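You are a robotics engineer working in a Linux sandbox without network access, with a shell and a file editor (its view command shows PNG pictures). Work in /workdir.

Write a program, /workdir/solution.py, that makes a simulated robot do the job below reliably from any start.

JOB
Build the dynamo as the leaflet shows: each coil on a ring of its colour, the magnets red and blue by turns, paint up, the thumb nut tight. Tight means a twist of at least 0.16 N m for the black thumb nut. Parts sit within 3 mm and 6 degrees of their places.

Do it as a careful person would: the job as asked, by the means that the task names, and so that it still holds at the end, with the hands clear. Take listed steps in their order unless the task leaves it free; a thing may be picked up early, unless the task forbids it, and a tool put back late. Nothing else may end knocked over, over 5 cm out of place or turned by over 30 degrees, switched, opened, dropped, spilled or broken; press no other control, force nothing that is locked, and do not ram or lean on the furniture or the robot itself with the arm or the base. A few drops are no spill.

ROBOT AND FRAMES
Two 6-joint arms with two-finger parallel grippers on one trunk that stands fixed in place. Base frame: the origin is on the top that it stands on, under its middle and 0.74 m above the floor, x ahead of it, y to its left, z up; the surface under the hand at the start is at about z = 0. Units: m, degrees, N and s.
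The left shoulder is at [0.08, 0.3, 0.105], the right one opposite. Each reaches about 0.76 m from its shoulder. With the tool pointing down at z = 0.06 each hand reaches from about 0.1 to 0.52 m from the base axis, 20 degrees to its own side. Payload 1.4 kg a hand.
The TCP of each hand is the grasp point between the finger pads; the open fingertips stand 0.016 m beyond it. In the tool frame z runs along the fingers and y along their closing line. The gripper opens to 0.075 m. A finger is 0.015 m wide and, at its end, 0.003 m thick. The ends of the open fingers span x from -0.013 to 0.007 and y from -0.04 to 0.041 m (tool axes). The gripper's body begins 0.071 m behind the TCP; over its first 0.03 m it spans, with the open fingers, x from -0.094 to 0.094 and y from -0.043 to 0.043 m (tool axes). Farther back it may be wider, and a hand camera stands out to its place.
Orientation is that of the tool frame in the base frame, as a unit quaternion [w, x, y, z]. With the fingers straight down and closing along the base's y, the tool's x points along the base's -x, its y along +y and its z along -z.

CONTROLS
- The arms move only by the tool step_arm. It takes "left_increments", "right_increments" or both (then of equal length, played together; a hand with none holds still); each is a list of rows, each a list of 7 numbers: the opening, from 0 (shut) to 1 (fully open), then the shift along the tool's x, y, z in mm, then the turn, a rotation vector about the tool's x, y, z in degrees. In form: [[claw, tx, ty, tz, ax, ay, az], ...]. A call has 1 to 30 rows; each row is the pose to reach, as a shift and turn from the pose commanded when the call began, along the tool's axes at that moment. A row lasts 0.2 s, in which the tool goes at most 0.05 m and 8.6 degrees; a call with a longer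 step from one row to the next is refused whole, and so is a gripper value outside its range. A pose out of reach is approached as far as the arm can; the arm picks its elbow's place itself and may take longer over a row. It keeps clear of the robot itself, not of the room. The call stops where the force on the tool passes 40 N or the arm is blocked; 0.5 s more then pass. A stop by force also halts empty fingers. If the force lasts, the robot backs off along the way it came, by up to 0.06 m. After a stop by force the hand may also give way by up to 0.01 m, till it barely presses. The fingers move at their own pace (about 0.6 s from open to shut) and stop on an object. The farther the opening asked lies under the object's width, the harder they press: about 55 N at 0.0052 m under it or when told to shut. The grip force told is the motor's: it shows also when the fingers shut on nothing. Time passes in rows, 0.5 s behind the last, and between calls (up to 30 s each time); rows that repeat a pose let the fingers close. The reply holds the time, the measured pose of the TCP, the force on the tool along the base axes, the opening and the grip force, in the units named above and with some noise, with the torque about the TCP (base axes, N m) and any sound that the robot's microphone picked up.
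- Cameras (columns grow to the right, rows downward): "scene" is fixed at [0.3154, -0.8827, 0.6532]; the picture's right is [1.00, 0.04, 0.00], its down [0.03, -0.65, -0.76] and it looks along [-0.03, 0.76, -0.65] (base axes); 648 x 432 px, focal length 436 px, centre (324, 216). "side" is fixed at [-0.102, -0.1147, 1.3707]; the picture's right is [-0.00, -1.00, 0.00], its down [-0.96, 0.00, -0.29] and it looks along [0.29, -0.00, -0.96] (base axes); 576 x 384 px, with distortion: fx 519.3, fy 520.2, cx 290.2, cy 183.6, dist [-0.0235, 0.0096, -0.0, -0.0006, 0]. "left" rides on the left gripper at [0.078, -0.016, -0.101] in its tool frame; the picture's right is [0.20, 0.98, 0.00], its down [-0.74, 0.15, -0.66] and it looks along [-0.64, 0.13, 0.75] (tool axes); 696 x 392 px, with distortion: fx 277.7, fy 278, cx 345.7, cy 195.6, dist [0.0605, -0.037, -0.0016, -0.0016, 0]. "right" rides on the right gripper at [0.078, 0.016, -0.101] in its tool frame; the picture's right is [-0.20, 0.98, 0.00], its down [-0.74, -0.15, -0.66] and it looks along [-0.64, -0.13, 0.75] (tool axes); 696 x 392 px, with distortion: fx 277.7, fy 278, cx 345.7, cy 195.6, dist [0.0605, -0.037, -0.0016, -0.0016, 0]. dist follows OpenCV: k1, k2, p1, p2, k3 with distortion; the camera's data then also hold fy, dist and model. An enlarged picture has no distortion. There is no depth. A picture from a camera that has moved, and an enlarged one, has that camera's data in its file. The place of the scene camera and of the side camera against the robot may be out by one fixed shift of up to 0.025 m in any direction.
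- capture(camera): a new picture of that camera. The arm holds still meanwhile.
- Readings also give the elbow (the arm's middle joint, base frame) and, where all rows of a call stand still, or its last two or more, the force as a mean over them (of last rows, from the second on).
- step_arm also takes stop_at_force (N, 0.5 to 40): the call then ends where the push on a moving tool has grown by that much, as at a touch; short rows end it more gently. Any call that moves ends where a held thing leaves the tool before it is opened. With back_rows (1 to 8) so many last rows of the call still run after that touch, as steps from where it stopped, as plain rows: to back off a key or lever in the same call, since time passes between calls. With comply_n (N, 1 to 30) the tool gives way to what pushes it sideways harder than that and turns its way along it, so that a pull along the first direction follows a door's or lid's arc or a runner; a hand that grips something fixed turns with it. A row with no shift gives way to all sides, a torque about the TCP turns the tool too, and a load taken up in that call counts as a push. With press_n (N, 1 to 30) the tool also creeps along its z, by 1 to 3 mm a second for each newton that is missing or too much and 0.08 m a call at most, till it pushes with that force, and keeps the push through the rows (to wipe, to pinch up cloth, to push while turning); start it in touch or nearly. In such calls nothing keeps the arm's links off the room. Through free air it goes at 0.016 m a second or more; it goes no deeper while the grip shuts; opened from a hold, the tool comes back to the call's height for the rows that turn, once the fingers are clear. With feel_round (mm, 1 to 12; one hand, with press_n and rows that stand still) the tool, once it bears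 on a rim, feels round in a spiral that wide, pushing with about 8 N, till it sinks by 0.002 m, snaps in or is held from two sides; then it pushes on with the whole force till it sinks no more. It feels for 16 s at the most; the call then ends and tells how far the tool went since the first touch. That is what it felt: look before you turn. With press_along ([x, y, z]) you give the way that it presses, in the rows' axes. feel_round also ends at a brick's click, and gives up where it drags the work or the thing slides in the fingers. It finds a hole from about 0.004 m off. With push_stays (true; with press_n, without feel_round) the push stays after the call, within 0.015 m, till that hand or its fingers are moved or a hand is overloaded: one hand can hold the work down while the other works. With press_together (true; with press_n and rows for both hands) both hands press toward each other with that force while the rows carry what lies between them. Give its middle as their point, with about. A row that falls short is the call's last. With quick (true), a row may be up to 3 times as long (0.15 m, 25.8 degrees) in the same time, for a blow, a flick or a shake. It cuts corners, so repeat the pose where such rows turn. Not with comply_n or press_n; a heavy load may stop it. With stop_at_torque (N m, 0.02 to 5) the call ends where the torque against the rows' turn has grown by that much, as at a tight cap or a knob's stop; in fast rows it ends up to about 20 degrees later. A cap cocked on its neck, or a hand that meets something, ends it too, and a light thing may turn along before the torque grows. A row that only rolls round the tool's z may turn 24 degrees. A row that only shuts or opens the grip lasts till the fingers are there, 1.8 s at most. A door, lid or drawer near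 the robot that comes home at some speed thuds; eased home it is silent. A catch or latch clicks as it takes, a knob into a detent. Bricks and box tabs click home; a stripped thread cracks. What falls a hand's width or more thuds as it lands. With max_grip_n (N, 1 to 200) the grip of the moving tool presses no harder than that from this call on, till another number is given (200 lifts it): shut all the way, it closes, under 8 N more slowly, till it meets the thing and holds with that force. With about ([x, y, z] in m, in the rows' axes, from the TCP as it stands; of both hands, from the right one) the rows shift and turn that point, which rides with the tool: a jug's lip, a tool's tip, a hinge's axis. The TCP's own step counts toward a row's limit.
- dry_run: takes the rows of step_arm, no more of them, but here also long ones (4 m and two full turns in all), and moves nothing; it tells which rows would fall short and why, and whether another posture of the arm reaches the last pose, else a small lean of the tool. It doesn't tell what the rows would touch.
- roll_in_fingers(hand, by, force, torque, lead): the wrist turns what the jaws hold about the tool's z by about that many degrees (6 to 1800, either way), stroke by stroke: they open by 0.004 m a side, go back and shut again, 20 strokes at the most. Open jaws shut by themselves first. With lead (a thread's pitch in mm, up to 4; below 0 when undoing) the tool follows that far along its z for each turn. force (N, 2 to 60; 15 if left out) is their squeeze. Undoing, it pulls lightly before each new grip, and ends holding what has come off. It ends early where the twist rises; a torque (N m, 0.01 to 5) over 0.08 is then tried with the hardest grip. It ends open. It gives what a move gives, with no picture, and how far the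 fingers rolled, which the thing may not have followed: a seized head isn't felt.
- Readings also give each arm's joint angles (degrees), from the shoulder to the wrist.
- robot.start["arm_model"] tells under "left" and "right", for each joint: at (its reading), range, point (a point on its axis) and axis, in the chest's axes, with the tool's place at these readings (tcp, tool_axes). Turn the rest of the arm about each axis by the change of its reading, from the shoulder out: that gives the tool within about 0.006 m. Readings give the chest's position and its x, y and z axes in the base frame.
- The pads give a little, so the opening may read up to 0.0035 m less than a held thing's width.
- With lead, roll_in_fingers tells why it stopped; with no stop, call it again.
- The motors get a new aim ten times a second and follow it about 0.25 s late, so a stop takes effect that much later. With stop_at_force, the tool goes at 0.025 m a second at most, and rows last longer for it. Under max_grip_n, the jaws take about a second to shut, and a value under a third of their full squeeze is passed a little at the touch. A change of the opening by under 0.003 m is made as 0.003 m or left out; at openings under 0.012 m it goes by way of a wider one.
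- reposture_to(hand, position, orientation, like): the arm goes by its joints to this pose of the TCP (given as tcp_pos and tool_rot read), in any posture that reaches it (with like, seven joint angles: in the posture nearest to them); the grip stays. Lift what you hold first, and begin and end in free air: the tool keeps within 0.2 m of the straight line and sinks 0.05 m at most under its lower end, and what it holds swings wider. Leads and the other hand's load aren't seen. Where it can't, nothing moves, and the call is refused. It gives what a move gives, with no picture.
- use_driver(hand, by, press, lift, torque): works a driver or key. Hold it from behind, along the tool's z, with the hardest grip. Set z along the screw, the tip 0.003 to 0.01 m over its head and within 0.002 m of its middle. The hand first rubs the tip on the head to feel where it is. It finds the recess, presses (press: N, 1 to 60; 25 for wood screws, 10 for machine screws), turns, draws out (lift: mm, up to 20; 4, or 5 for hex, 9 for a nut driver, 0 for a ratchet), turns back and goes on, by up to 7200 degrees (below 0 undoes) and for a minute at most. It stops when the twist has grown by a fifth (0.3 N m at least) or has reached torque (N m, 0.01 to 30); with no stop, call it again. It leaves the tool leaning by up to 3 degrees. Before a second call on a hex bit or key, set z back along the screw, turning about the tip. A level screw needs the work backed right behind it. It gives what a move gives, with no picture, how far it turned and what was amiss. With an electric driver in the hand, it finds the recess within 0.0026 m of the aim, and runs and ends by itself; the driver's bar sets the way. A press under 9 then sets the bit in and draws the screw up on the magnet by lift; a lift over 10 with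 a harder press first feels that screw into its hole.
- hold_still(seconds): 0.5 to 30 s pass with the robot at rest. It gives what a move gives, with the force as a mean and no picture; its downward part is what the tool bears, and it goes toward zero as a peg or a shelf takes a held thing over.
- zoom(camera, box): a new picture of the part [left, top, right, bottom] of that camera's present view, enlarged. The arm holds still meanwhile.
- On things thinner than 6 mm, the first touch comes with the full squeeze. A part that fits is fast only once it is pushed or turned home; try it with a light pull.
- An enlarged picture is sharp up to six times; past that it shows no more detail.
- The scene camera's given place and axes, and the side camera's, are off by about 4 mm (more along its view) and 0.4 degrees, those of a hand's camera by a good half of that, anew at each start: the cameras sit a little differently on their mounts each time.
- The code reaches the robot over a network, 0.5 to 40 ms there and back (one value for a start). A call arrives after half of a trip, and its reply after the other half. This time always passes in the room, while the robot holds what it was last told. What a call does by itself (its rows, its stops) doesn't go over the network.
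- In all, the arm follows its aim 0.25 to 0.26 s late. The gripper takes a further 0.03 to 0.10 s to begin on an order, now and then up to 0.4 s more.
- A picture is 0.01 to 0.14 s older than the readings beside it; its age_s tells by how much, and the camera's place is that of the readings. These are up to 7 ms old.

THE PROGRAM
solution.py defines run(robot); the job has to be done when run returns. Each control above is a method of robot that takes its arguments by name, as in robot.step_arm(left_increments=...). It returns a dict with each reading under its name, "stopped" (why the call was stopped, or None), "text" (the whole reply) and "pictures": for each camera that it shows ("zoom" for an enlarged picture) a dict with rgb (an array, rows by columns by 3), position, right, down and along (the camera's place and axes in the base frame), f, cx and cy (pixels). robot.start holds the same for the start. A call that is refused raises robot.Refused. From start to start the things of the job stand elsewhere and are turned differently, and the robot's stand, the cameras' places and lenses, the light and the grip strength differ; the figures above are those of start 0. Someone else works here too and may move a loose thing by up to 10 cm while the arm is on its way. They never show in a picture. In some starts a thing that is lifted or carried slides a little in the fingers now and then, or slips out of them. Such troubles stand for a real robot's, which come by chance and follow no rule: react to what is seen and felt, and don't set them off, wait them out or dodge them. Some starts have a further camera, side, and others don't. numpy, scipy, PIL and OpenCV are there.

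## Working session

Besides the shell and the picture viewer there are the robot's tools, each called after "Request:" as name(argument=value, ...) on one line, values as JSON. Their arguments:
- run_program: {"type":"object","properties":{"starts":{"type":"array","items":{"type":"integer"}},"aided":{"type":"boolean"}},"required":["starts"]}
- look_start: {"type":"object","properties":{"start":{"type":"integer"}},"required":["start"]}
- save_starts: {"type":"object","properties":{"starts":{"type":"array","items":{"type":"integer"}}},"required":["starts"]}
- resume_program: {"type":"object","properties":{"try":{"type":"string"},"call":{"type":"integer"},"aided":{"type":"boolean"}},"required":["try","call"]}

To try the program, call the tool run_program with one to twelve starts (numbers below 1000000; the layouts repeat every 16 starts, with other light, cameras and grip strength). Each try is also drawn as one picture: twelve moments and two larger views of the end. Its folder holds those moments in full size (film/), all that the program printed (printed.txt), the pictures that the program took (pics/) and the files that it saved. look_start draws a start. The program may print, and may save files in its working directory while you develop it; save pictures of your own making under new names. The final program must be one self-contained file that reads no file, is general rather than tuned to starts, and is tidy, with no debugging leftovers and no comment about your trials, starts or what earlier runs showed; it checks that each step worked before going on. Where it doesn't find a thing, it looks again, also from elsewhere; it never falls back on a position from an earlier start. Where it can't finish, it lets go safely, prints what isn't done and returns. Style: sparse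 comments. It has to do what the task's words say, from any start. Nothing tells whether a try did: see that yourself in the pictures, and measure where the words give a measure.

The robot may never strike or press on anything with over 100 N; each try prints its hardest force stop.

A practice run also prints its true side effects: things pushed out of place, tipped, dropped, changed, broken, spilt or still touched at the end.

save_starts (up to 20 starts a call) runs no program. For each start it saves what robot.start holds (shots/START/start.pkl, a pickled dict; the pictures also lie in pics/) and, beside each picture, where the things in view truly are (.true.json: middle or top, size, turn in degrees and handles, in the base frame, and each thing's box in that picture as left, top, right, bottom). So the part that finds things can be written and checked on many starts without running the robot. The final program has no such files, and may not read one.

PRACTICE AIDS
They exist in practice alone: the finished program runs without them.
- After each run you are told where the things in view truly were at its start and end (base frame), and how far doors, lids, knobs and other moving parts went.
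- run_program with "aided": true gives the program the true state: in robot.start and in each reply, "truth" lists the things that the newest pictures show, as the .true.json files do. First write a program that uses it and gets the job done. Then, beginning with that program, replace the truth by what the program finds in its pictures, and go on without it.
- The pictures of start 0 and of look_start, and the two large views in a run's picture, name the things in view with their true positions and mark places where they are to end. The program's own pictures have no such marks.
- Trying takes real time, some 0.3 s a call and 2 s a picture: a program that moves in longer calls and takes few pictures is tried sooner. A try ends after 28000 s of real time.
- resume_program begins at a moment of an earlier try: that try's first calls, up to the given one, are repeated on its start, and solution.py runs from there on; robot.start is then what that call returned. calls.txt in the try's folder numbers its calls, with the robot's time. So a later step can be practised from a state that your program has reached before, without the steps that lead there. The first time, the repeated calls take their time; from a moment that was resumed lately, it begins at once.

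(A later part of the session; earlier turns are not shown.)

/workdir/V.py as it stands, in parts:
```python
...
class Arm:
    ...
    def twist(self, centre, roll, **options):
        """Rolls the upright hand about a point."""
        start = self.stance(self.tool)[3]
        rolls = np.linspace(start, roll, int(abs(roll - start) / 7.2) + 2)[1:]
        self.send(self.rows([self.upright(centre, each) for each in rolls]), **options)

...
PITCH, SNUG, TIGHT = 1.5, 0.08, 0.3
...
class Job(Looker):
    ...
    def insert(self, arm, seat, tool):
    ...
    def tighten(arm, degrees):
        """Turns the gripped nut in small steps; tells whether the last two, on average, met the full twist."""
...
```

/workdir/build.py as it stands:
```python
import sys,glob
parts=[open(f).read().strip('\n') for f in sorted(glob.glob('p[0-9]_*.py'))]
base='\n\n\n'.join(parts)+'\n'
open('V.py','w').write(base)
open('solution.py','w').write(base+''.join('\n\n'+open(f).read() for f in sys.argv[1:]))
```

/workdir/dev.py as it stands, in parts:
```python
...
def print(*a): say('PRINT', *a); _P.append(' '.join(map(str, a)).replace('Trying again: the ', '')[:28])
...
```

```bash
cd /workdir && cat p7_job.py
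```

```text
# Where a part belongs on another, the height at which it starts to go in, and how far above its
# place the fingers have to let it go.
Seat = namedtuple('Seat', 'on place entry short', defaults=(0.0,))
ROTOR_FOOT, NUT_FOOT = 36.0, 64.0
# The thread's pitch, and twists in N m. A reading of TIGHT leaves 0.16 well covered after the wrist's friction.
PITCH, SNUG, TIGHT = 1.5, 0.08, 0.3
GRIP_FORCE, PUSH_FORCE = 30.0, 14.0
HOVER, AIM = 5.0, 0.7


class Job(Looker):
    def __init__(self, robot):
        super().__init__(robot)
        self.rescues = []
        self.nut_tight = False

    def pick(self, arm, part, lean, near_roll):
        hold = HOLDS[part.kind]
        rise = max(solid.top for solid in part.solids()) - part.place[2] - hold.bite + 12
        arm.opening = hold.width + 13
        for _ in range(4):
            _, grasp = self.best_grasp(arm, part.place, part, lean, near_roll=near_roll)
            if grasp is None:
                raise Trouble(f'there is no way to take the {part}')
            self.travel(arm, raised(grasp, rise))
            arm.find_fingertips()
            before = part.place
            self.close_look(arm, part)
            if apart(before, part.place) < 7:
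                break
        self.close_on(arm, part, frame(part.place - before) @ grasp, rise)
        self.look_in_hand(arm)

    def close_on(self, arm, part, grasp, rise):
        arm.follow([arm.within_reach(raised(grasp, rise - 6)), raised(grasp, 2)], 15.0, stop_at_force=22)
        if arm.stopped and arm.tool[2, 3] > grasp[2, 3] + 4:
            raise self.dead_end(arm, grasp, f'the fingers met something beside the {part}')
        arm.settle(grasp)
        arm.grip(0.0, GRIP_FORCE)
        if not -4.5 < arm.width - width_between(part, grasp) < 1.5:
            raise self.dead_end(arm, grasp, f'the fingers missed the {part}')
        arm.take(part)

    def let_go(self, arm):
        part = arm.load
        arm.load = None
        part.put(part.pose)
        arm.grip(width_between(part, arm.tool) + 10)
        arm.follow([arm.within_reach(raised(arm.tool, 32))], 20.0)

    def plan(self, part, seat):
        """The arm and the lean with which the part can be both taken and mounted, and the hand's pose at the seat."""
        options = []
        for lean in HOLDS[part.kind].leans:
            for arm in self.arms:
                if part.kind == 'nut' and arm is not self.builder and apart(arm.base, seat.on.place) > 395:
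                    continue
                there, place = self.best_grasp(arm, apply(seat.on.pose, seat.place), part, lean,
                                               seat.entry - seat.place[2] + HOVER + 1)
                if place is not None:
                    here, _ = self.best_grasp(arm, part.place, part, lean)
                    options.append((here + there + lean / 4, arm, lean, place))
            options.sort(key=lambda option: option[0])
            if options and options[0][0] < 3 + lean / 4:
                break
        return options[0][1:] if options and options[0][0] < 14 else None

    def free_place(self, arm, part, lean, rolls=ROLLS):
        """A spot where the arm nearer to the stator takes the part with ease, and this hand's pose there."""
        options = []
        for spot in self.bench.free_spots(part, [self.builder, self.builder, arm]):
            cost, down = self.best_grasp(arm, spot, part, lean, rolls=rolls)
            cost += self.best_grasp(self.builder, spot, part, 0)[0] + len(options) / 10
            if cost < np.inf:
                options.append((cost, spot, down))
            if cost < 2:
                break
        return min(options, key=lambda option: option[0])[1:] if options else None

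    def set_down(self, arm, spot, down):
        """Lowers the held part to the table, upright or not, and lets go."""
        part = arm.load
        if angle(down[:3, :3] @ part.local[:3, 2], UP) < 12:
            down = carrying(part, down, frame(spot))
        change = frame(axes=down[:3, :3]) @ inverse(arm.tool)
        lowest = np.append(apply(change, part.middle)[:2], apply(change, part.outline())[:, 2].min())
        down = frame(spot - lowest, down[:3, :3])
        self.travel(arm, raised(down, 14))
        arm.follow([raised(down, -3)], 5.0, stop_at_force=PUSH_FORCE)
        arm.check_hold()
        self.let_go(arm)
        if angle(part.pose[:3, 2], UP) < 12:
            part.put(level(part.pose, 0))
        else:
            self.bench.lose(part)

    def hand_over(self, part):
        options = []
        for lean in (0, 10, -12, 20, -22, 30, -32, 38):
            options += [(self.best_grasp(arm, part.place, part, lean)[0] + abs(lean) / 5, arm, lean)
                        for arm in self.arms]
            cost, arm, lean = min(options, key=lambda option: option[0])
            if cost < 5:
                break
        place = self.free_place(arm, part, lean) if cost < np.inf else None
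        if place is None:
            self.bench.lose(part)
            raise Trouble(f'the {part} is out of reach')
        self.pick(arm, part, lean, arm.stance(place[1])[3])
        self.set_down(arm, *place)

    def turn_over(self, part):
        """Takes a fallen part from where it lies and puts it on the table, upright or nearer to that."""
        place_for = lru_cache(None)(lambda arm, lean: self.free_place(arm, part, lean, SIDEWAYS))
        for _, arm, grasp, lean in self.turnovers(part):
            if place_for(arm, lean) and self.crowding(arm, grasp) < 10:
                break
        else:
            raise Trouble(f'there is no way to take the fallen {part}')
        arm.opening = width_between(part, grasp) + 15
        self.travel(arm, raised(grasp, 38))
        self.close_on(arm, part, grasp, 38)
        self.bench.parts.append(part)
        self.set_down(arm, *place_for(arm, lean))

    def recover(self, kind):
        """Searches for a missing part, and stands it up if it has fallen. A doubtful find has to wait."""
        while kind in self.bench.missing():
            finds = []
            for count, place in enumerate(self.clues(kind)):
                fallen = self.examine(kind, place)
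                self.bench.suspect = None
                if kind not in self.bench.missing():
                    return
                if fallen and self.worth_a_try(fallen):
                    finds.append(fallen)
                if any(part.doubt < 1 + 0.03 * count for part in finds):
                    break
            if not finds or kind not in self.bench.missing():
                return
            fallen = min(finds, key=lambda part: part.doubt)
            self.rescues.append((kind, fallen.middle))
            self.turn_over(fallen)

    def worth_a_try(self, fallen):
        tries = [place for kind, place in self.rescues if kind == fallen.kind]
        return len(tries) < 12 and sum(apart(place, fallen.middle) < 4 for place in tries) < 2

    def fetch(self, kind, seat):
        """Takes a part of this kind into a hand that can mount it; gives the arm and its pose at the seat."""
        self.recover(kind)
        if not self.bench.loose(kind):
            raise GiveUp(f'the {name_of(kind)} was not found')
        part = min(self.bench.loose(kind), key=lambda part: apart(part.place, self.stator.place))
        plan = self.plan(part, seat)
        if plan is None:
            self.hand_over(part)
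            plan = self.plan(part, seat)
        if plan is None:
            raise Trouble(f'there is no way to mount the {name_of(kind)}')
        arm, lean, tool = plan
        if kind == 'rotor':
            self.rehearse(arm, seat, tool)
        self.pick(arm, part, lean, arm.stance(tool)[3])
        return arm, tool

    def rehearse(self, arm, seat, tool):
        """Sights the seat with the empty hand, from where the part will be lined up."""
        tool = arm.within_reach(raised(tool, seat.entry - seat.place[2] + HOVER))
        arm.opening = FULL_WIDTH
        self.travel(arm, tool)
        for _ in range(2):
            arm.creep(tool)
            self.sight(arm, seat.on)

    def line_up(self, arm, seat):
        """Centres the held part just over its seat; gives the seat's pose as the hand sees it."""
        part = arm.load
        height = seat.entry - seat.place[2] + HOVER
        for count in range(8):
            target = self.seat_pose(arm, part.kind, seat)
            miss = (inverse(target) @ part.pose)[:3, 3] - UP * height
            tilt = angle(target[:3, 2], part.pose[:3, 2])
            if tilt > 11:
                raise Trouble(f'the {part} has tilted in the fingers')
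            if count and np.hypot(*miss[:2]) < AIM + 0.07 * count and tilt < 1.2 and abs(miss[2]) < 3:
                break
            goal = target @ frame(UP * height + (miss * 0.15 if count else 0))
            arm.creep(carrying(part, arm.tool, goal if tilt > 0.8 else frame(goal[:3, 3], part.pose[:3, :3])))
        return target

    def insert(self, arm, seat, tool):
        part = arm.load
        over = raised(seat.on.pose @ frame(seat.place), seat.entry - seat.place[2] + HOVER + 4)
        self.travel(arm, carrying(part, tool, over))
        self.look_in_hand(arm)
        if not any(self.push_in(arm, seat, self.line_up(arm, seat), attempt > 0) for attempt in range(3)):
            raise Trouble(f'the {part} does not go in')
        if part.kind == 'nut':
            # A first turn, so that the thread holds the nut when the fingers open.
            centre = arm.tool[:3, 3]
            arm.follow([arm.upright(centre, arm.roll_range(centre)[0])])

    def push_in(self, arm, seat, target, feel):
        """Lowers the held part into its seat; tells whether it went in."""
        part = arm.load
        up = target[:3, 2]

        def height():
            return (part.place - target[:3, 3]) @ up

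        def over(mm):
            return frame(target[:3, 3] + up * mm - part.place) @ arm.tool

        entry = seat.entry - seat.place[2]
        arm.follow([over(height() - 1.5), over(seat.short - 3)], 5.0, stop_at_force=PUSH_FORCE)
        arm.check_hold()
        if height() > seat.short + 2 and (feel or part.kind == 'rotor'):
            arm.stay(2, press_n=8, feel_round=4, press_along=(arm.tool[:3, :3].T @ -up).tolist())
            arm.follow([raised(arm.tool, seat.short - 3 - height())], 5.0, stop_at_force=PUSH_FORCE)
            arm.check_hold()
        if height() < max(seat.short + 2, entry - 7) and (part.kind != 'rotor' or height() < 3):
            return True
        arm.follow([raised(arm.tool, entry + HOVER + 2 - height())], 10.0)
        arm.check_hold()
        return False

    def tamp(self, arm, kind, seat):
        """Presses on a part that stands too high in its seat, with a fingertip on either side of its axis."""
        sample = Part(kind, seat.on.pose @ frame(seat.place))
        top = max(solid.top for solid in sample.solids()) - sample.place[2]
        axes = between(arm.tool[:3, 2], -UP) @ arm.tool[:3, :3]

        def pressing(target, height):
            return arm.within_reach(frame(target[:3, 3] + UP * (top + TIP + height), axes))

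        arm.opening = HOLDS[kind].straddle
        height = seat.entry - seat.place[2] - top + 6 if kind in ('bearing', 'sleeve') else 14
        self.travel(arm, pressing(sample.pose, height))
        for _ in range(2):
            target = self.seat_pose(arm, kind, seat, True)
            arm.creep(pressing(target, height))
        arm.follow([pressing(target, -3)], 5.0, stop_at_force=PUSH_FORCE)
        arm.follow([pressing(target, height + 4)], 15.0)
        arm.grip(50.0)

    def screw_down(self, arm, seat, height):
        """Runs the nut down in quick, light strokes, then tightens it slowly with a hard grip."""
        lift = UP * (TIP + 6)
        centre = apply(seat.on.pose, seat.place) + lift
        low, high = arm.roll_range(centre)
        arm.opening = 43.0
        self.travel(arm, arm.upright(centre + UP * 20, np.clip(arm.stance(arm.tool)[3], low, high)))
        to_go, snug, self.nut_tight = (height + 3) / PITCH * 360, False, False
        while to_go > -300 and not self.nut_tight:
            slow = snug or to_go <= 0
            first = min(high, 20) if slow else high
            arm.follow([arm.upright(np.append(centre[:2], arm.tool[2, 3]), first)])
            centre = self.seat_pose(arm, 'nut', seat, True)[:3, 3] + lift
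            arm.follow([arm.upright(centre, first)], 10.0, stop_at_force=PUSH_FORCE)
            arm.grip(0.0, 60 if slow else 10)
            if abs(arm.width - 31) > 3.5:
                raise Trouble('the nut is not on the shaft')
            if slow:
                self.nut_tight = self.tighten(arm, min(first - low, 44))
                snug = arm.torque[2] > 2 * SNUG
            else:
                arm.twist(centre, low, stop_at_torque=SNUG)
                snug = arm.stopped is not None
            to_go -= max(first - arm.stance(arm.tool)[3], 20)
            arm.grip(43.0)
        arm.follow([arm.within_reach(raised(arm.tool, 32))], 20.0)
        if not self.nut_tight:
            raise Trouble('the nut does not get tight')

    @staticmethod
    def tighten(arm, degrees):
        """Turns the gripped nut in small steps; tells whether the last two, on average, met the full twist."""
        before = 0.0
        for _ in range(int(degrees // 4)):
            arm.send([[0, 0, 0, 0, 0, 0, roll] for roll in (2, 4, 4)])
            if (before + arm.torque[2]) / 2 > TIGHT:
                return True
            before = arm.torque[2]
        return False

    def seated(self, arm, kind, seat):
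        """The pose of the part that sits in the seat, or None. One that sticks is pressed home."""
        play = 2 if kind == 'rotor' else 1
        for _ in range(3):
            pose = self.see_in_seat(arm, kind, seat)
            if pose is None or apart(pose[:3, 3], (0, 0)) > 3.5 * play:
                return None
            if pose[2, 3] < 2 * play and angle(pose[:3, 2], UP) < 3 and (kind != 'nut' or self.nut_tight):
                return seat.on.pose @ frame(seat.place, level(pose)[:3, :3])
            if kind == 'nut':
                self.screw_down(arm, seat, pose[2, 3])
            else:
                self.tamp(arm, kind, seat)
        return None

    def free_hand(self):
        """Lifts the working hand clear, and sets down what it still holds."""
        arm = min(self.arms, key=lambda arm: arm.parked)
        arm.stay()
        if arm.load is not None and not arm.holds():
            self.bench.lose(arm.load)
            arm.load = None
        if arm.load is None:
            arm.grip(arm.width + 12)
        aside = frame(self.bench.sidestep(arm.tool[:3, 3])) @ arm.tool
        arm.follow([aside, arm.within_reach(raised(aside, max(100 - aside[2, 3], 15)))], 20.0)
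        if arm.load is not None:
            lean = np.clip(-np.degrees(np.arcsin(arm.load.local[0, 2])), LEANS[0], LEANS[-1])
            place = self.free_place(arm, arm.load, lean) or self.free_place(arm, arm.load, 0)
            if place is None:
                raise GiveUp(f'there is no free place for the {arm.load}')
            self.set_down(arm, *place)

    def mount(self, kind, seat):
        tried, self.dead_ends = False, []
        for attempt in range(8):
            try:
                pose = None
                if attempt:
                    self.free_hand()
                if tried:
                    arm = self.builder
                    self.look_over(arm, seat.on.place, 45 * (attempt % 3 - 1))
                    pose = self.seated(arm, kind, seat)
                if pose is None:
                    arm, tool = self.fetch(kind, seat)
                    tried, part = True, arm.load
                    self.insert(arm, seat, tool)
                    self.let_go(arm)
                    self.bench.lose(part)
                    if kind == 'rotor':
                        self.look_over(arm, seat.on.place)
                    pose = self.seated(arm, kind, seat)
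                if pose is not None:
                    return self.bench.add(kind, pose, seat.on)
            except (Trouble, self.robot.Refused) as trouble:
                print(f'Trying again: {trouble}.')
        raise GiveUp(f'the {name_of(kind)} could not be mounted')

    def persist(self, step, *arguments):
        for attempt in range(3):
            try:
                if attempt:
                    self.free_hand()
                return step(*arguments)
            except (Trouble, self.robot.Refused) as trouble:
                print(f'Trying again: {trouble}.')
        raise GiveUp('the arms do not get about')

    def build(self):
        self.persist(self.survey)
        for kind in STOCK:
            self.persist(self.recover, kind)
        for peg, colour in self.bench.rings():
            self.mount(colour, Seat(self.stator, peg + UP * PLATE_TOP, PEG_TOP))
        self.mount('sleeve', Seat(self.stator, UP * PLATE_TOP, SHAFT_TOP))
        self.mount('bearing', Seat(self.stator, UP * ROTOR_FOOT, SHAFT_TOP))
        rotor = self.mount('rotor', Seat(self.stator, UP * ROTOR_FOOT, SHAFT_TOP))
        self.mount('bearing', Seat(rotor, UP * 19, SHAFT_TOP - ROTOR_FOOT, 5.0))
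        # Opposite pockets in turn, to keep the rotor in balance.
        for index in (0, 2, 1, 3):
            self.mount(MAGNETS[index % 2], Seat(rotor, POCKETS[index] + UP * DISC_TOP, POCKET_TOP))
        self.mount('nut', Seat(rotor, UP * (NUT_FOOT - ROTOR_FOOT), SHAFT_TOP - ROTOR_FOOT, 7.6))

    def left_to_do(self):
        mounted = [part.kind for part in self.bench.parts if isinstance(part.on, Part)]
        return ', '.join(f'{name_of(kind)} ({count - mounted.count(kind)})'
                         for kind, count in STOCK.items() if mounted.count(kind) < count)

    def clear_hands(self):
        for attempt in range(3):
            try:
                if attempt or self.left_to_do():
                    self.free_hand()
                for arm in self.arms:
                    self.park(arm)
                return
            except (Trouble, GiveUp, self.robot.Refused) as trouble:
                print(f'While clearing the hands: {trouble}.')


def run(robot):
    job = Job(robot)
    try:
        job.build()
        print('The dynamo is built.')
    except GiveUp as reason:
        print(f'Not finished, as {reason}. Not mounted: {job.left_to_do()}.')
    finally:
        job.clear_hands()
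```

```bash
cd /workdir && grep -n "TIGHT" bak/10/p7_job.py bak/9/p7_job.py | head; ls runs/023_start96; tail -5 runs/023_start96/calls.txt | cut -c1-300; for r in runs/023_*; do echo $r; grep -i -n "tighten\|torque" $r/log.txt | tail -3 | cut -c1-260; done
```

```text
bak/10/p7_job.py:5:# The thread's pitch, and twists in N m. A reading of TIGHT leaves 0.16 well covered after the wrist's friction.
bak/10/p7_job.py:6:PITCH, SNUG, TIGHT = 1.5, 0.08, 0.27
bak/10/p7_job.py:282:            if min(before, arm.torque[2]) > TIGHT:
bak/9/p7_job.py:5:# The thread's pitch, and twists in N m. A reading of TIGHT leaves 0.16 well covered after the wrist's friction.
bak/9/p7_job.py:6:PITCH, SNUG, TIGHT = 1.5, 0.08, 0.27
bak/9/p7_job.py:282:            if min(before, arm.torque[2]) > TIGHT:
calls.txt
film
film.png
log.txt
pics
printed.txt
rec.pkl
solution.py
499 738.6 s step_arm
500 739.9 s step_arm
501 739.9 s zoom
502 740.3 s zoom
503 742.9 s step_arm
runs/023_start100
581:[508]     step l 23 [  0.    -4.15  -2.92   0.62  -0.9   -0.4  159.96] {'stop_at_torque': 0.08} -> [309.8  95.7  85.8] F [ 2.4 -1.9  1.7] w 31.2 T [ 0.06 -0.01  0.08] t 704.5  
588:[515]     step l 23 [  0.    -4.55  -2.86   0.63  -0.84  -0.24 160.15] {'stop_at_torque': 0.08} -> [309.7  95.1  85.6] F [ 2.7 -1.9  1.8] w 31.6 T [ 0.05 -0.03  0.07] t 721.4  
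595:[522]     step l 23 [  0.    -4.42  -3.32   1.19  -0.61  -0.27 160.3 ] {'stop_at_torque': 0.08} -> [306.5  97.5  88.1] F [ 1.2 -1.9  1.6] w 30.8 T [ 0.05  0.   -0.1 ] t 736.4 stopped in row 12 (left hand): the torque grew by the amount asked; the commanded
runs/023_start101
511:[651]     step l 23 [  0.     1.32  -0.4   -1.81   0.77  -0.13 160.29] {'stop_at_torque': 0.08} -> [302.2  83.1  88.3] F [ 1.7 -0.4 -1.6] w 31.5 T [-0.1  -0.11  0.05] t 663.6  
518:[658]     step l 23 [  0.     1.85   0.    -1.88   0.46  -0.24 160.26] {'stop_at_torque': 0.08} -> [301.7  83.1  87.6] F [ 1.6  1.4 -2.5] w 31.0 T [-0.06  0.07  0.09] t 681.8  
525:[665]     step l 23 [  0.     2.01   0.06  -0.8    0.75  -0.06 160.2 ] {'stop_at_torque': 0.08} -> [300.8  84.7  87. ] F [-0.1  0.9  0.4] w 30.7 T [-0.04  0.07 -0.09] t 697.1 stopped in row 13 (left hand): the torque grew by the amount asked; the commanded
runs/023_start102
483:[407]     step r 23 [  0.     1.    -0.2   -1.98   0.56   0.15 160.31] {'stop_at_torque': 0.08} -> [301.7  -7.9  89.6] F [3.  3.2 0.9] w 31.2 T [-0.07  0.    0.09] t 605.0  
490:[414]     step r 23 [  0.     0.26   0.02  -1.94   0.42  -0.35 160.23] {'stop_at_torque': 0.08} -> [301.6  -7.8  89.6] F [3.8 3.7 1.3] w 30.7 T [-0.08  0.03  0.07] t 624.2  
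497:[421]     step r 23 [  0.     0.65   0.16  -2.02   0.62  -0.26 160.39] {'stop_at_torque': 0.08} -> [301.4  -7.3  89. ] F [-3.5 -3.  -1.4] w 30.5 T [ 0.01 -0.08 -0.14] t 637.9 stopped in row 13 (right hand): the torque grew by the amount asked; the commande
runs/023_start103
494:[507]     step r 23 [  0.    -2.82   5.31  -0.19  -0.61   0.07 160.56] {'stop_at_torque': 0.08} -> [255.7 -67.3  88.8] F [-2.8  0.8 -1. ] w 31.2 T [-0.05 -0.01  0.06] t 627.2  
501:[514]     step r 23 [  0.    -2.85   5.1   -0.49  -0.5   -0.16 160.24] {'stop_at_torque': 0.08} -> [255.3 -66.8  88.2] F [ 1.6  1.7 -0.2] w 31.2 T [0.1  0.01 0.08] t 645.4  
508:[521]     step r 23 [  0.    -1.73   5.44  -0.39  -0.55  -0.98 160.07] {'stop_at_torque': 0.08} -> [260.1 -66.8  89.4] F [0.  0.  0.1] w 30.5 T [ 0.01  0.   -0.11] t 661.1 stopped in row 13 (right hand): the torque grew by the amount asked; the commanded p
runs/023_start104
485:[440]     step r 23 [  0.     1.62  -0.17  -0.8    1.31  -0.33 159.98] {'stop_at_torque': 0.08} -> [297.3  -1.9  90.6] F [2.6 1.8 0.8] w 31.1 T [0.08 0.03 0.07] t 594.3  
492:[447]     step r 23 [  0.     2.86   0.06  -1.74   1.18  -0.09 160.04] {'stop_at_torque': 0.08} -> [298.1  -2.5  89.7] F [4.3 4.1 0.6] w 31.1 T [-0.14  0.14  0.08] t 610.7  
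499:[454]     step r 23 [  0.     2.13  -0.53  -1.24   0.99  -0.24 160.38] {'stop_at_torque': 0.08} -> [296.2  -2.2  88.3] F [0.  0.1 0.6] w 30.8 T [ 0.04  0.05 -0.14] t 625.7 stopped in row 12 (right hand): the torque grew by the amount asked; the commanded p
runs/023_start105
516:[604]     step r 23 [  0.     4.87  -2.57  -2.79   2.06  -0.71 160.1 ] {'stop_at_torque': 0.08} -> [249.6 -98.9  91.4] F [ 1.4  3.3 -0.6] w 31.4 T [-0.05  0.02  0.  ] t 709.7  
523:[611]     step r 23 [  0.     5.27  -2.63  -2.82   2.17  -0.22 160.36] {'stop_at_torque': 0.08} -> [249.5 -98.3  91.3] F [ 2.5  2.4 -3.8] w 30.7 T [0.03 0.09 0.07] t 730.3  
530:[618]     step r 23 [  0.     4.82  -2.42  -2.92   2.62  -0.93 159.95] {'stop_at_torque': 0.08} -> [248.5 -95.7  88.5] F [-1.8 -2.5 -1.2] w 30.7 T [-0.03 -0.1  -0.14] t 745.0 stopped in row 14 (right hand): the torque grew by the amount asked; the commande
runs/023_start106
508:[475]     step r 23 [  0.     2.4   -3.78   0.78   1.12   0.15 160.  ] {'stop_at_torque': 0.08} -> [302.2  -0.3  89.6] F [2.  3.  0.8] w 31.0 T [ 0.05 -0.13  0.09] t 701.4  
515:[482]     step r 23 [  0.     2.36  -3.48   0.88   1.2    0.43 160.35] {'stop_at_torque': 0.08} -> [301.9  -0.7  89.4] F [-1.9 -1.8  0.3] w 30.6 T [ 0.09 -0.01  0.04] t 719.9  
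522:[489]     step r 23 [  0.     2.33  -3.41   0.3    1.03   0.   160.11] {'stop_at_torque': 0.08} -> [298.2  -0.2  87.9] F [ 0.1  0.2 -0.2] w 31.3 T [ 0.   -0.13 -0.12] t 734.3 stopped in row 12 (right hand): the torque grew by the amount asked; the commande
runs/023_start108
508:[487]     step r 23 [  0.     0.56  -1.49  -1.86   0.58  -0.32 160.36] {'stop_at_torque': 0.08} -> [ 302.2 -106.8   88. ] F [3.1 1.7 0.7] w 30.9 T [ 0.07 -0.01  0.09] t 643.3  
515:[494]     step r 23 [  0.     0.5   -1.59  -1.98   0.36  -0.4  160.57] {'stop_at_torque': 0.08} -> [ 302.2 -107.4   88. ] F [ 2.8  4.3 -1.1] w 31.2 T [-0.16  0.13  0.09] t 659.8  
522:[501]     step r 23 [  0.     0.08  -1.38  -1.65   0.14  -0.49 160.  ] {'stop_at_torque': 0.08} -> [ 299.5 -107.5   88. ] F [-1.3 -2.1  0.1] w 30.6 T [ 0.05  0.   -0.13] t 674.8 stopped in row 13 (right hand): the torque grew by the amount asked; the comma
runs/023_start96
537:[473]     step r 23 [  0.     0.16   2.59  -0.49   0.24  -0.81 160.23] {'stop_at_torque': 0.08} -> [ 302.2 -108.2   87.9] F [4.2 2.1 0. ] w 31.3 T [-0.09  0.13  0.05] t 693.6  
544:[480]     step r 23 [  0.     1.02   2.26  -0.39  -0.02  -0.01 160.23] {'stop_at_torque': 0.08} -> [ 302.7 -108.8   87.5] F [1.6 2.  0.6] w 30.8 T [ 0.12 -0.11  0.1 ] t 712.0  
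551:[487]     step r 23 [  0.     1.01   2.24  -0.76   0.11  -0.08 160.21] {'stop_at_torque': 0.08} -> [ 303.7 -108.    87.4] F [ 0.3  0.2 -0.3] w 30.6 T [-0.04 -0.05 -0.07] t 726.0 stopped in row 11 (right hand): the torque grew by the amount asked; the comma
runs/023_start97
579:[566]     step r 23 [  0.     0.28  -0.2   -4.87   0.23  -1.53 160.36] {'stop_at_torque': 0.08} -> [ 302.2 -207.4   87.8] F [ 4.4  1.2 -0.3] w 30.6 T [-0.07  0.23  0.05] t 692.2  
586:[573]     step r 23 [  0.     0.51  -0.22  -5.     0.18  -0.92 160.33] {'stop_at_torque': 0.08} -> [ 302.3 -208.2   87.2] F [ 0.1  0.5 -0.7] w 30.6 T [ 0.07 -0.09  0.07] t 710.2  
593:[580]     step r 23 [  0.     0.58   0.01  -4.41   0.73  -1.62 160.01] {'stop_at_torque': 0.08} -> [ 302.3 -208.1   86. ] F [-0.3  0.6 -1.2] w 31.3 T [-0.08 -0.11 -0.1 ] t 724.0 stopped in row 12 (right hand): the torque grew by the amount asked; the comma
runs/023_start98
524:[631]     step l 23 [  0.    -1.61   4.63   4.58  -0.54   0.82 160.16] {'stop_at_torque': 0.08} -> [253.7  48.9  85.5] F [-1.6  1.2  1.7] w 30.6 T [-0.08 -0.11  0.07] t 707.0  
531:[638]     step l 23 [  0.    -1.79   4.49   3.55  -0.62   0.58 160.14] {'stop_at_torque': 0.08} -> [253.3  48.8  85.4] F [ 1.8 -2.7  3.9] w 31.2 T [0.05 0.02 0.04] t 723.4  
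538:[645]     step l 23 [  0.    -2.14   3.75   3.99  -0.47   1.02 160.35] {'stop_at_torque': 0.08} -> [252.7  49.   87. ] F [-1.9  2.9 -1. ] w 31.6 T [ 0.    0.06 -0.12] t 738.5 stopped in row 16 (left hand): the torque grew by the amount asked; the commanded
runs/023_start99
571:[532]     step r 23 [  0.    -2.61  -3.64   0.58  -0.6    0.29 160.34] {'stop_at_torque': 0.08} -> [ 304.7 -112.2   84.9] F [3.  2.4 2. ] w 30.8 T [-0.11  0.06  0.07] t 691.1  
578:[539]     step r 23 [  0.    -2.87  -3.69   0.78  -0.54   0.47 160.33] {'stop_at_torque': 0.08} -> [ 304.6 -111.6   85.1] F [3.7 2.2 2.3] w 31.2 T [-0.01 -0.06  0.06] t 707.0  
585:[546]     step r 23 [  0.    -3.66  -3.68   0.25  -0.55   0.47 160.21] {'stop_at_torque': 0.08} -> [ 301.5 -113.7   86.4] F [-1.  -1.   0.7] w 31.0 T [ 0.   -0.01 -0.1 ] t 721.0 stopped in row 12 (right hand): the torque grew by the amount asked; the comma
```

```bash
cd /workdir && sed -n '/def tall_things/,$p' p4_bench.py; cat dev.py | head -120
```

```text
    def tall_things(self, arm):
        """The other arm in its parking pose and the left wall, as upright cylinders."""
        other = self.other(arm)
        wrist = apply(other.home, (-43, 0, -100))
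        posts = [(*(other.base + (wrist - other.base) * share)[:2], 55, 0, 500) for share in (0, 0.3, 0.6)]
        posts += [(*apply(other.home, (x, 0, -80))[:2], 65, 0, 500) for x in (-50, 0, 50)]
        return np.array(posts + [(300, self.left_wall + 1e4, 1e4, 0, 500)], float)

    def posts(self, arm, without=()):
        return np.vstack([self.tall_things(arm), self.things(without)])

    def headroom(self, points, margin, posts, floor=0.0):
        """How far the points could sink before they come within `margin` of something below."""
        tops = ((gaps(points, posts) < margin) * posts[:, 4]).max(1, initial=0)
        slope = np.clip(self.behind_front(points, 2 * margin + 8) * LEAFLET_SLOPE, floor, 290)
        return (points[:, 2] - np.maximum(tops, slope)).min()

    def beyond_robot(self, place):
        """The place, moved ahead till a hand there is well clear of the mast and the arms' bases."""
        x, y, z = place
        for column in self.columns:
            x = max(x, column[0] + np.sqrt(max(ROBOT_ZONE ** 2 - (y - column[1]) ** 2, 0)))
        return np.array([x, y, z])

    def sidestep(self, place):
        """A small shift away from the mast or an arm's base, for a hand that is close to one."""
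        column = min(self.columns, key=lambda column: apart(column, place))
        return polar(10.0 * (apart(column, place) < 160), bearing_of(place - column))

    def free_spots(self, part, arms):
        """Places on the table with room for the part, the handiest for these arms first."""
        spots = grid(480, 15) + (480, 0, 0)
        room = gaps(spots, self.posts(arms[0], [part])).min(1)
        room = np.minimum(room, -self.behind_front(spots, 40)) - part.shape.radius
        strain = sum(np.maximum(abs(np.linalg.norm((spots - arm.base)[:, :2], axis=1) - 320) - 80, 0) for arm in arms)
        costs = strain + 6 * np.maximum(45 - room, 0) + 0.1 * np.linalg.norm(spots - part.place, axis=1)
        costs += np.maximum(190 - spots[:, 0], 0)
        costs[(room < 15) | (spots[:, 0] < 110 + part.shape.radius)] = np.inf
        return spots[np.argsort(costs)[:min(40, np.isfinite(costs).sum())]]

    def solids_round(self, part, pose):
        others = [other for other in self.parts + [self.stator] if other is not part
                  and not isinstance(other.on, Arm) and apart(other.place, pose[:3, 3]) < 200]
        return [solid for other in others for solid in other.solids(pose)]
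# ---- development logger (not part of the final program)
import pickle as _pk, time as _tm, traceback as _tb
_LOG, _REC, _N = [], [], [0]
np.set_printoptions(precision=2, suppress=True, linewidth=200)
def say(*a):
    _LOG.append(f'[{_N[0]}] ' + ' '.join(str(np.round(x, 2)) if isinstance(x, (float, np.floating, np.ndarray)) else str(x) for x in a))
class _Rec:
    def __init__(s, robot):
        s._r = robot; s.start = robot.start; s.Refused = robot.Refused
    def __getattr__(s, name):
        f = getattr(s._r, name)
        def call(**kw):
            t = _tm.time()
            try: r = f(**kw)
            except s._r.Refused as e:
                say('REFUSED', name, e); _REC.append((name, kw, str(e))); raise
            _N[0] += 1
            _REC.append((name, kw, {k: ({c: {**p, 'rgb': cv2.imencode('.webp', np.asarray(p['rgb']), [cv2.IMWRITE_WEBP_QUALITY, 101])[1]} for c, p in v.items()} if k == 'pictures' else v) for k, v in r.items()}))
            if name not in ('capture', 'zoom', 'dry_run'):
                h = kw.get('hand') or ('left' if 'left_increments' in kw else 'right'); rows = kw.get(h + '_increments') or [[0] * 7]
                say('   ', name[:4], h[0], len(rows), np.array(rows[-1]), {k: (np.round(v, 2).tolist()) for k, v in kw.items() if 'incre' not in k and k != 'hand'} or '', '->', np.array(r[h + '_tcp_pos']) * 1000, 'F', np.array(r[h + '_ft_force']), 'w', r[h + '_grip_width'] * 1000, *(('T', np.array(r[h + '_wrist_torque'])) if 'stop_at_torque' in kw or kw.get('max_grip_n') in (10, 60) or rows[-1][1:] == [0, 0, 0, 0, 0, 4] else ()), 't', r['clock'], r['stopped'] or '',
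                    ' | '.join(l for l in r['text'].split('\n') if l != r['stopped'] and not l.startswith(("left_", "right_", "chest", "clock", "left joints", "right joints"))))
            return r
        return call
_run = run
_print = print
def print(*a): say('PRINT', *a); _P.append(' '.join(map(str, a)).replace('Trying again: the ', '')[:28])
_P = []
def run(robot):
    try: _run(robot if getattr(robot, 'replay', 0) is True else _Rec(robot))
    except Exception as e: _print("CRASH", repr(e)); say(_tb.format_exc())
    finally:
        _print('|'.join(_P))
        if getattr(robot, 'replay', 0) is not True:
            open('log.txt', 'w').write('\n'.join(_LOG) + '\n'); _pk.dump((robot.start, _REC), open('rec.pkl', 'wb'))
def _d(p): return f'{np.round(p[:3,3],2)} tilt {np.round(np.degrees(turn_of(between(UP,p[:3,2])))[:2],2)} yaw {bearing_of(p[:3,0]):.1f}'
def _n(x):
    if isinstance(x, Arm): return x.name
    if isinstance(x, Part): return f'{x.kind}@{np.round(x.place, 1)}'
    if isinstance(x, Seat): return f'seat({x.on.kind},{np.round(x.place)})'
    if isinstance(x, np.ndarray) and x.shape == (4, 4): return _d(x)
    if isinstance(x, Fit): return f'fit({_d(x.pose)} q {x.quality:.2f}/{x.support:.2f} n {x.count})'
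    if isinstance(x, (tuple, list)): return '(' + ', '.join(_n(y) for y in x[:6]) + ')'
    if isinstance(x, (float, np.floating)): return f'{x:.2f}'
    if isinstance(x, View): return 'view'
    return str(x)
_FITS = []
def _best(n0): return [_n(max(_FITS[n0:], key=lambda x: (x[0], len(x[2].rims), x[3].quality + x[3].support))[3])] if len(_FITS) > n0 else []
def _watch(cls, name, before=False, extra=None):
    f = getattr(cls, name, None)
    if f is None: return
    def g(self, *a, **k):
        if before: say('>>', name, *map(_n, a))
        n0 = len(_FITS)
        try: r = f(self, *a, **k)
        except (Trouble, GiveUp) as e:
            if not hasattr(e, 'said'): say('!!', name, type(e).__name__, e, *(_best(n0) if not before else ()))
            e.said = 1; raise
        if not before or r is not None or extra: say('<<', name, *([] if before else map(_n, a)), *(('=', _n(r)) if r is not None else ()), *(_best(n0) if not before else ()), *(extra(self, *a) if extra else ()))
        return r
    setattr(cls, name, g)
_fit = fit
def fit(view, shape, pose, reaches, slack=(8.0, 5.0), solids=()):
    r = _fit(view, shape, pose, reaches, slack, solids)
    _FITS.append((_N[0], view if _KEEP else None, shape, r, pose, solids, view.blind.copy() if _KEEP else None)); return r
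_KEEP = False
for _x in 'mount pick hand_over push_in screw_down free_hand rescue examine set_down tamp turn_over'.split(): _watch(Job, _x, True)
_watch(Job, 'survey', True, lambda s: ['\n  '.join(_n(p) + f' {p.doubt:.1f}' for p in s.bench.parts), 'missing', s.bench.missing(), s.bench.front[::8], [np.degrees(a.offsets) for a in s.arms], s.stator.place, [a.tips_found for a in s.arms]])
_sight = Job.sight
def _sight2(s, a, w, *r):
    n0 = len(_FITS)
    try: p = _sight(s, a, w, *r)
    except Trouble as e: say('!! sight', e, *_best(n0)); e.said = 1; raise
    f = max([x[3] for x in _FITS[n0:] if x[2] is w.shape], key=lambda f: f.quality)
    say('<< sight', w.kind, _d(p), f'q {f.quality:.2f} n {f.count} moved', np.linalg.norm((f.pose - p)[:3, 3]), *(['held', _d(inverse(p) @ a.load.pose)[:-9]] if a.load else [])); return p
Job.sight = _sight2
_watch(Job, 'close_look'); _watch(Job, 'see_in_seat'); _watch(Job, 'plan')
_watch(Job, 'look_in_hand', False, lambda s, a, *r: ['local', a.load.local[:3, 3], np.degrees(a.load.local[:2, 2])] if a.load else [])
```

```bash
cd /workdir && python3 - <<'E'
s=open('p7_job.py').read()
def rep(a,b):
    global s
    assert s.count(a)==1,(a,s.count(a))
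    s=s.replace(a,b)
rep("""        self.nut_tight = False

    def pick""","""        self.nut_twist = 0.0

    @property
    def nut_tight(self):
        return self.nut_twist > TIGHT

    def pick""")
rep("to_go, snug, self.nut_tight = (height + 3) / PITCH * 360, False, False","to_go, snug, self.nut_twist = (height + 3) / PITCH * 360, False, 0.0")
rep("""                self.nut_tight = self.tighten(arm, min(first - low, 44))
                snug = arm.torque[2] > 2 * SNUG
""","""                self.nut_twist = self.tighten(arm, min(first - low, 44))
                snug = arm.torque[2] > 2 * SNUG
""")
rep('''        """Turns the gripped nut in small steps; tells whether the last two, on average, met the full twist."""
        before = 0.0
        for _ in range(int(degrees // 4)):
            arm.send([[0, 0, 0, 0, 0, 0, roll] for roll in (2, 4, 4)])
            if (before + arm.torque[2]) / 2 > TIGHT:
                return True
            before = arm.torque[2]
        return False
''','''        """Turns the gripped nut in small steps till it is tight; gives the mean twist of the last two."""
        twists = [0.0]
        while len(twists) <= degrees // 4 and np.mean(twists[-2:]) <= TIGHT:
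            arm.send([[0, 0, 0, 0, 0, 0, roll] for roll in (2, 4, 4)])
            twists.append(arm.torque[2])
        return np.mean(twists[-2:])
''')
rep("print('The dynamo is built.')","print(f'The dynamo is built; the nut took a twist of {job.nut_twist:.2f} N m.')")
open('p7_job.py','w').write(s)
E
python3 build.py && awk 'length>120' solution.py | wc -l && python3 -m pyflakes solution.py 2>/dev/null; python3 - <<'E'
import sys; sys.path.insert(0,'/workdir')
import V
class A:
    def __init__(s,seq): s.seq=iter(seq); s.n=0
    def send(s,r): s.torque=[0,0,next(s.seq)]; s.n+=1
for seq,deg in (([.06]*20,44),([.06,.1,.2,.33,.5,.9],44),([.9,.9],44),([.1],3)):
    a=A(seq); print(V.Job.tighten(a,deg),a.n)
E
OMP_NUM_THREADS=1 timeout 500 python3 fake.py 3 2>&1 | tail -3; mkdir -p bak/12 && cp p*.py solution.py bak/12/
```

```text
0
0.06 11
0.41500000000000004 5
0.45 1
0.0 0
Trying again: the nut does not get tight.
Trying again: the nut does not get tight.
3 (28, 'white[466.  17.]') 6s sim 640s gre:r0 whi:r0 yel:l0 gre:l0 whi:l16 yel:r0 sle:l16 bea:l0 bea:r0 rot:r0 bea:l0 bea:r0 red:r0 red:r0 blu:r0 blu:r0 nut:r0
```

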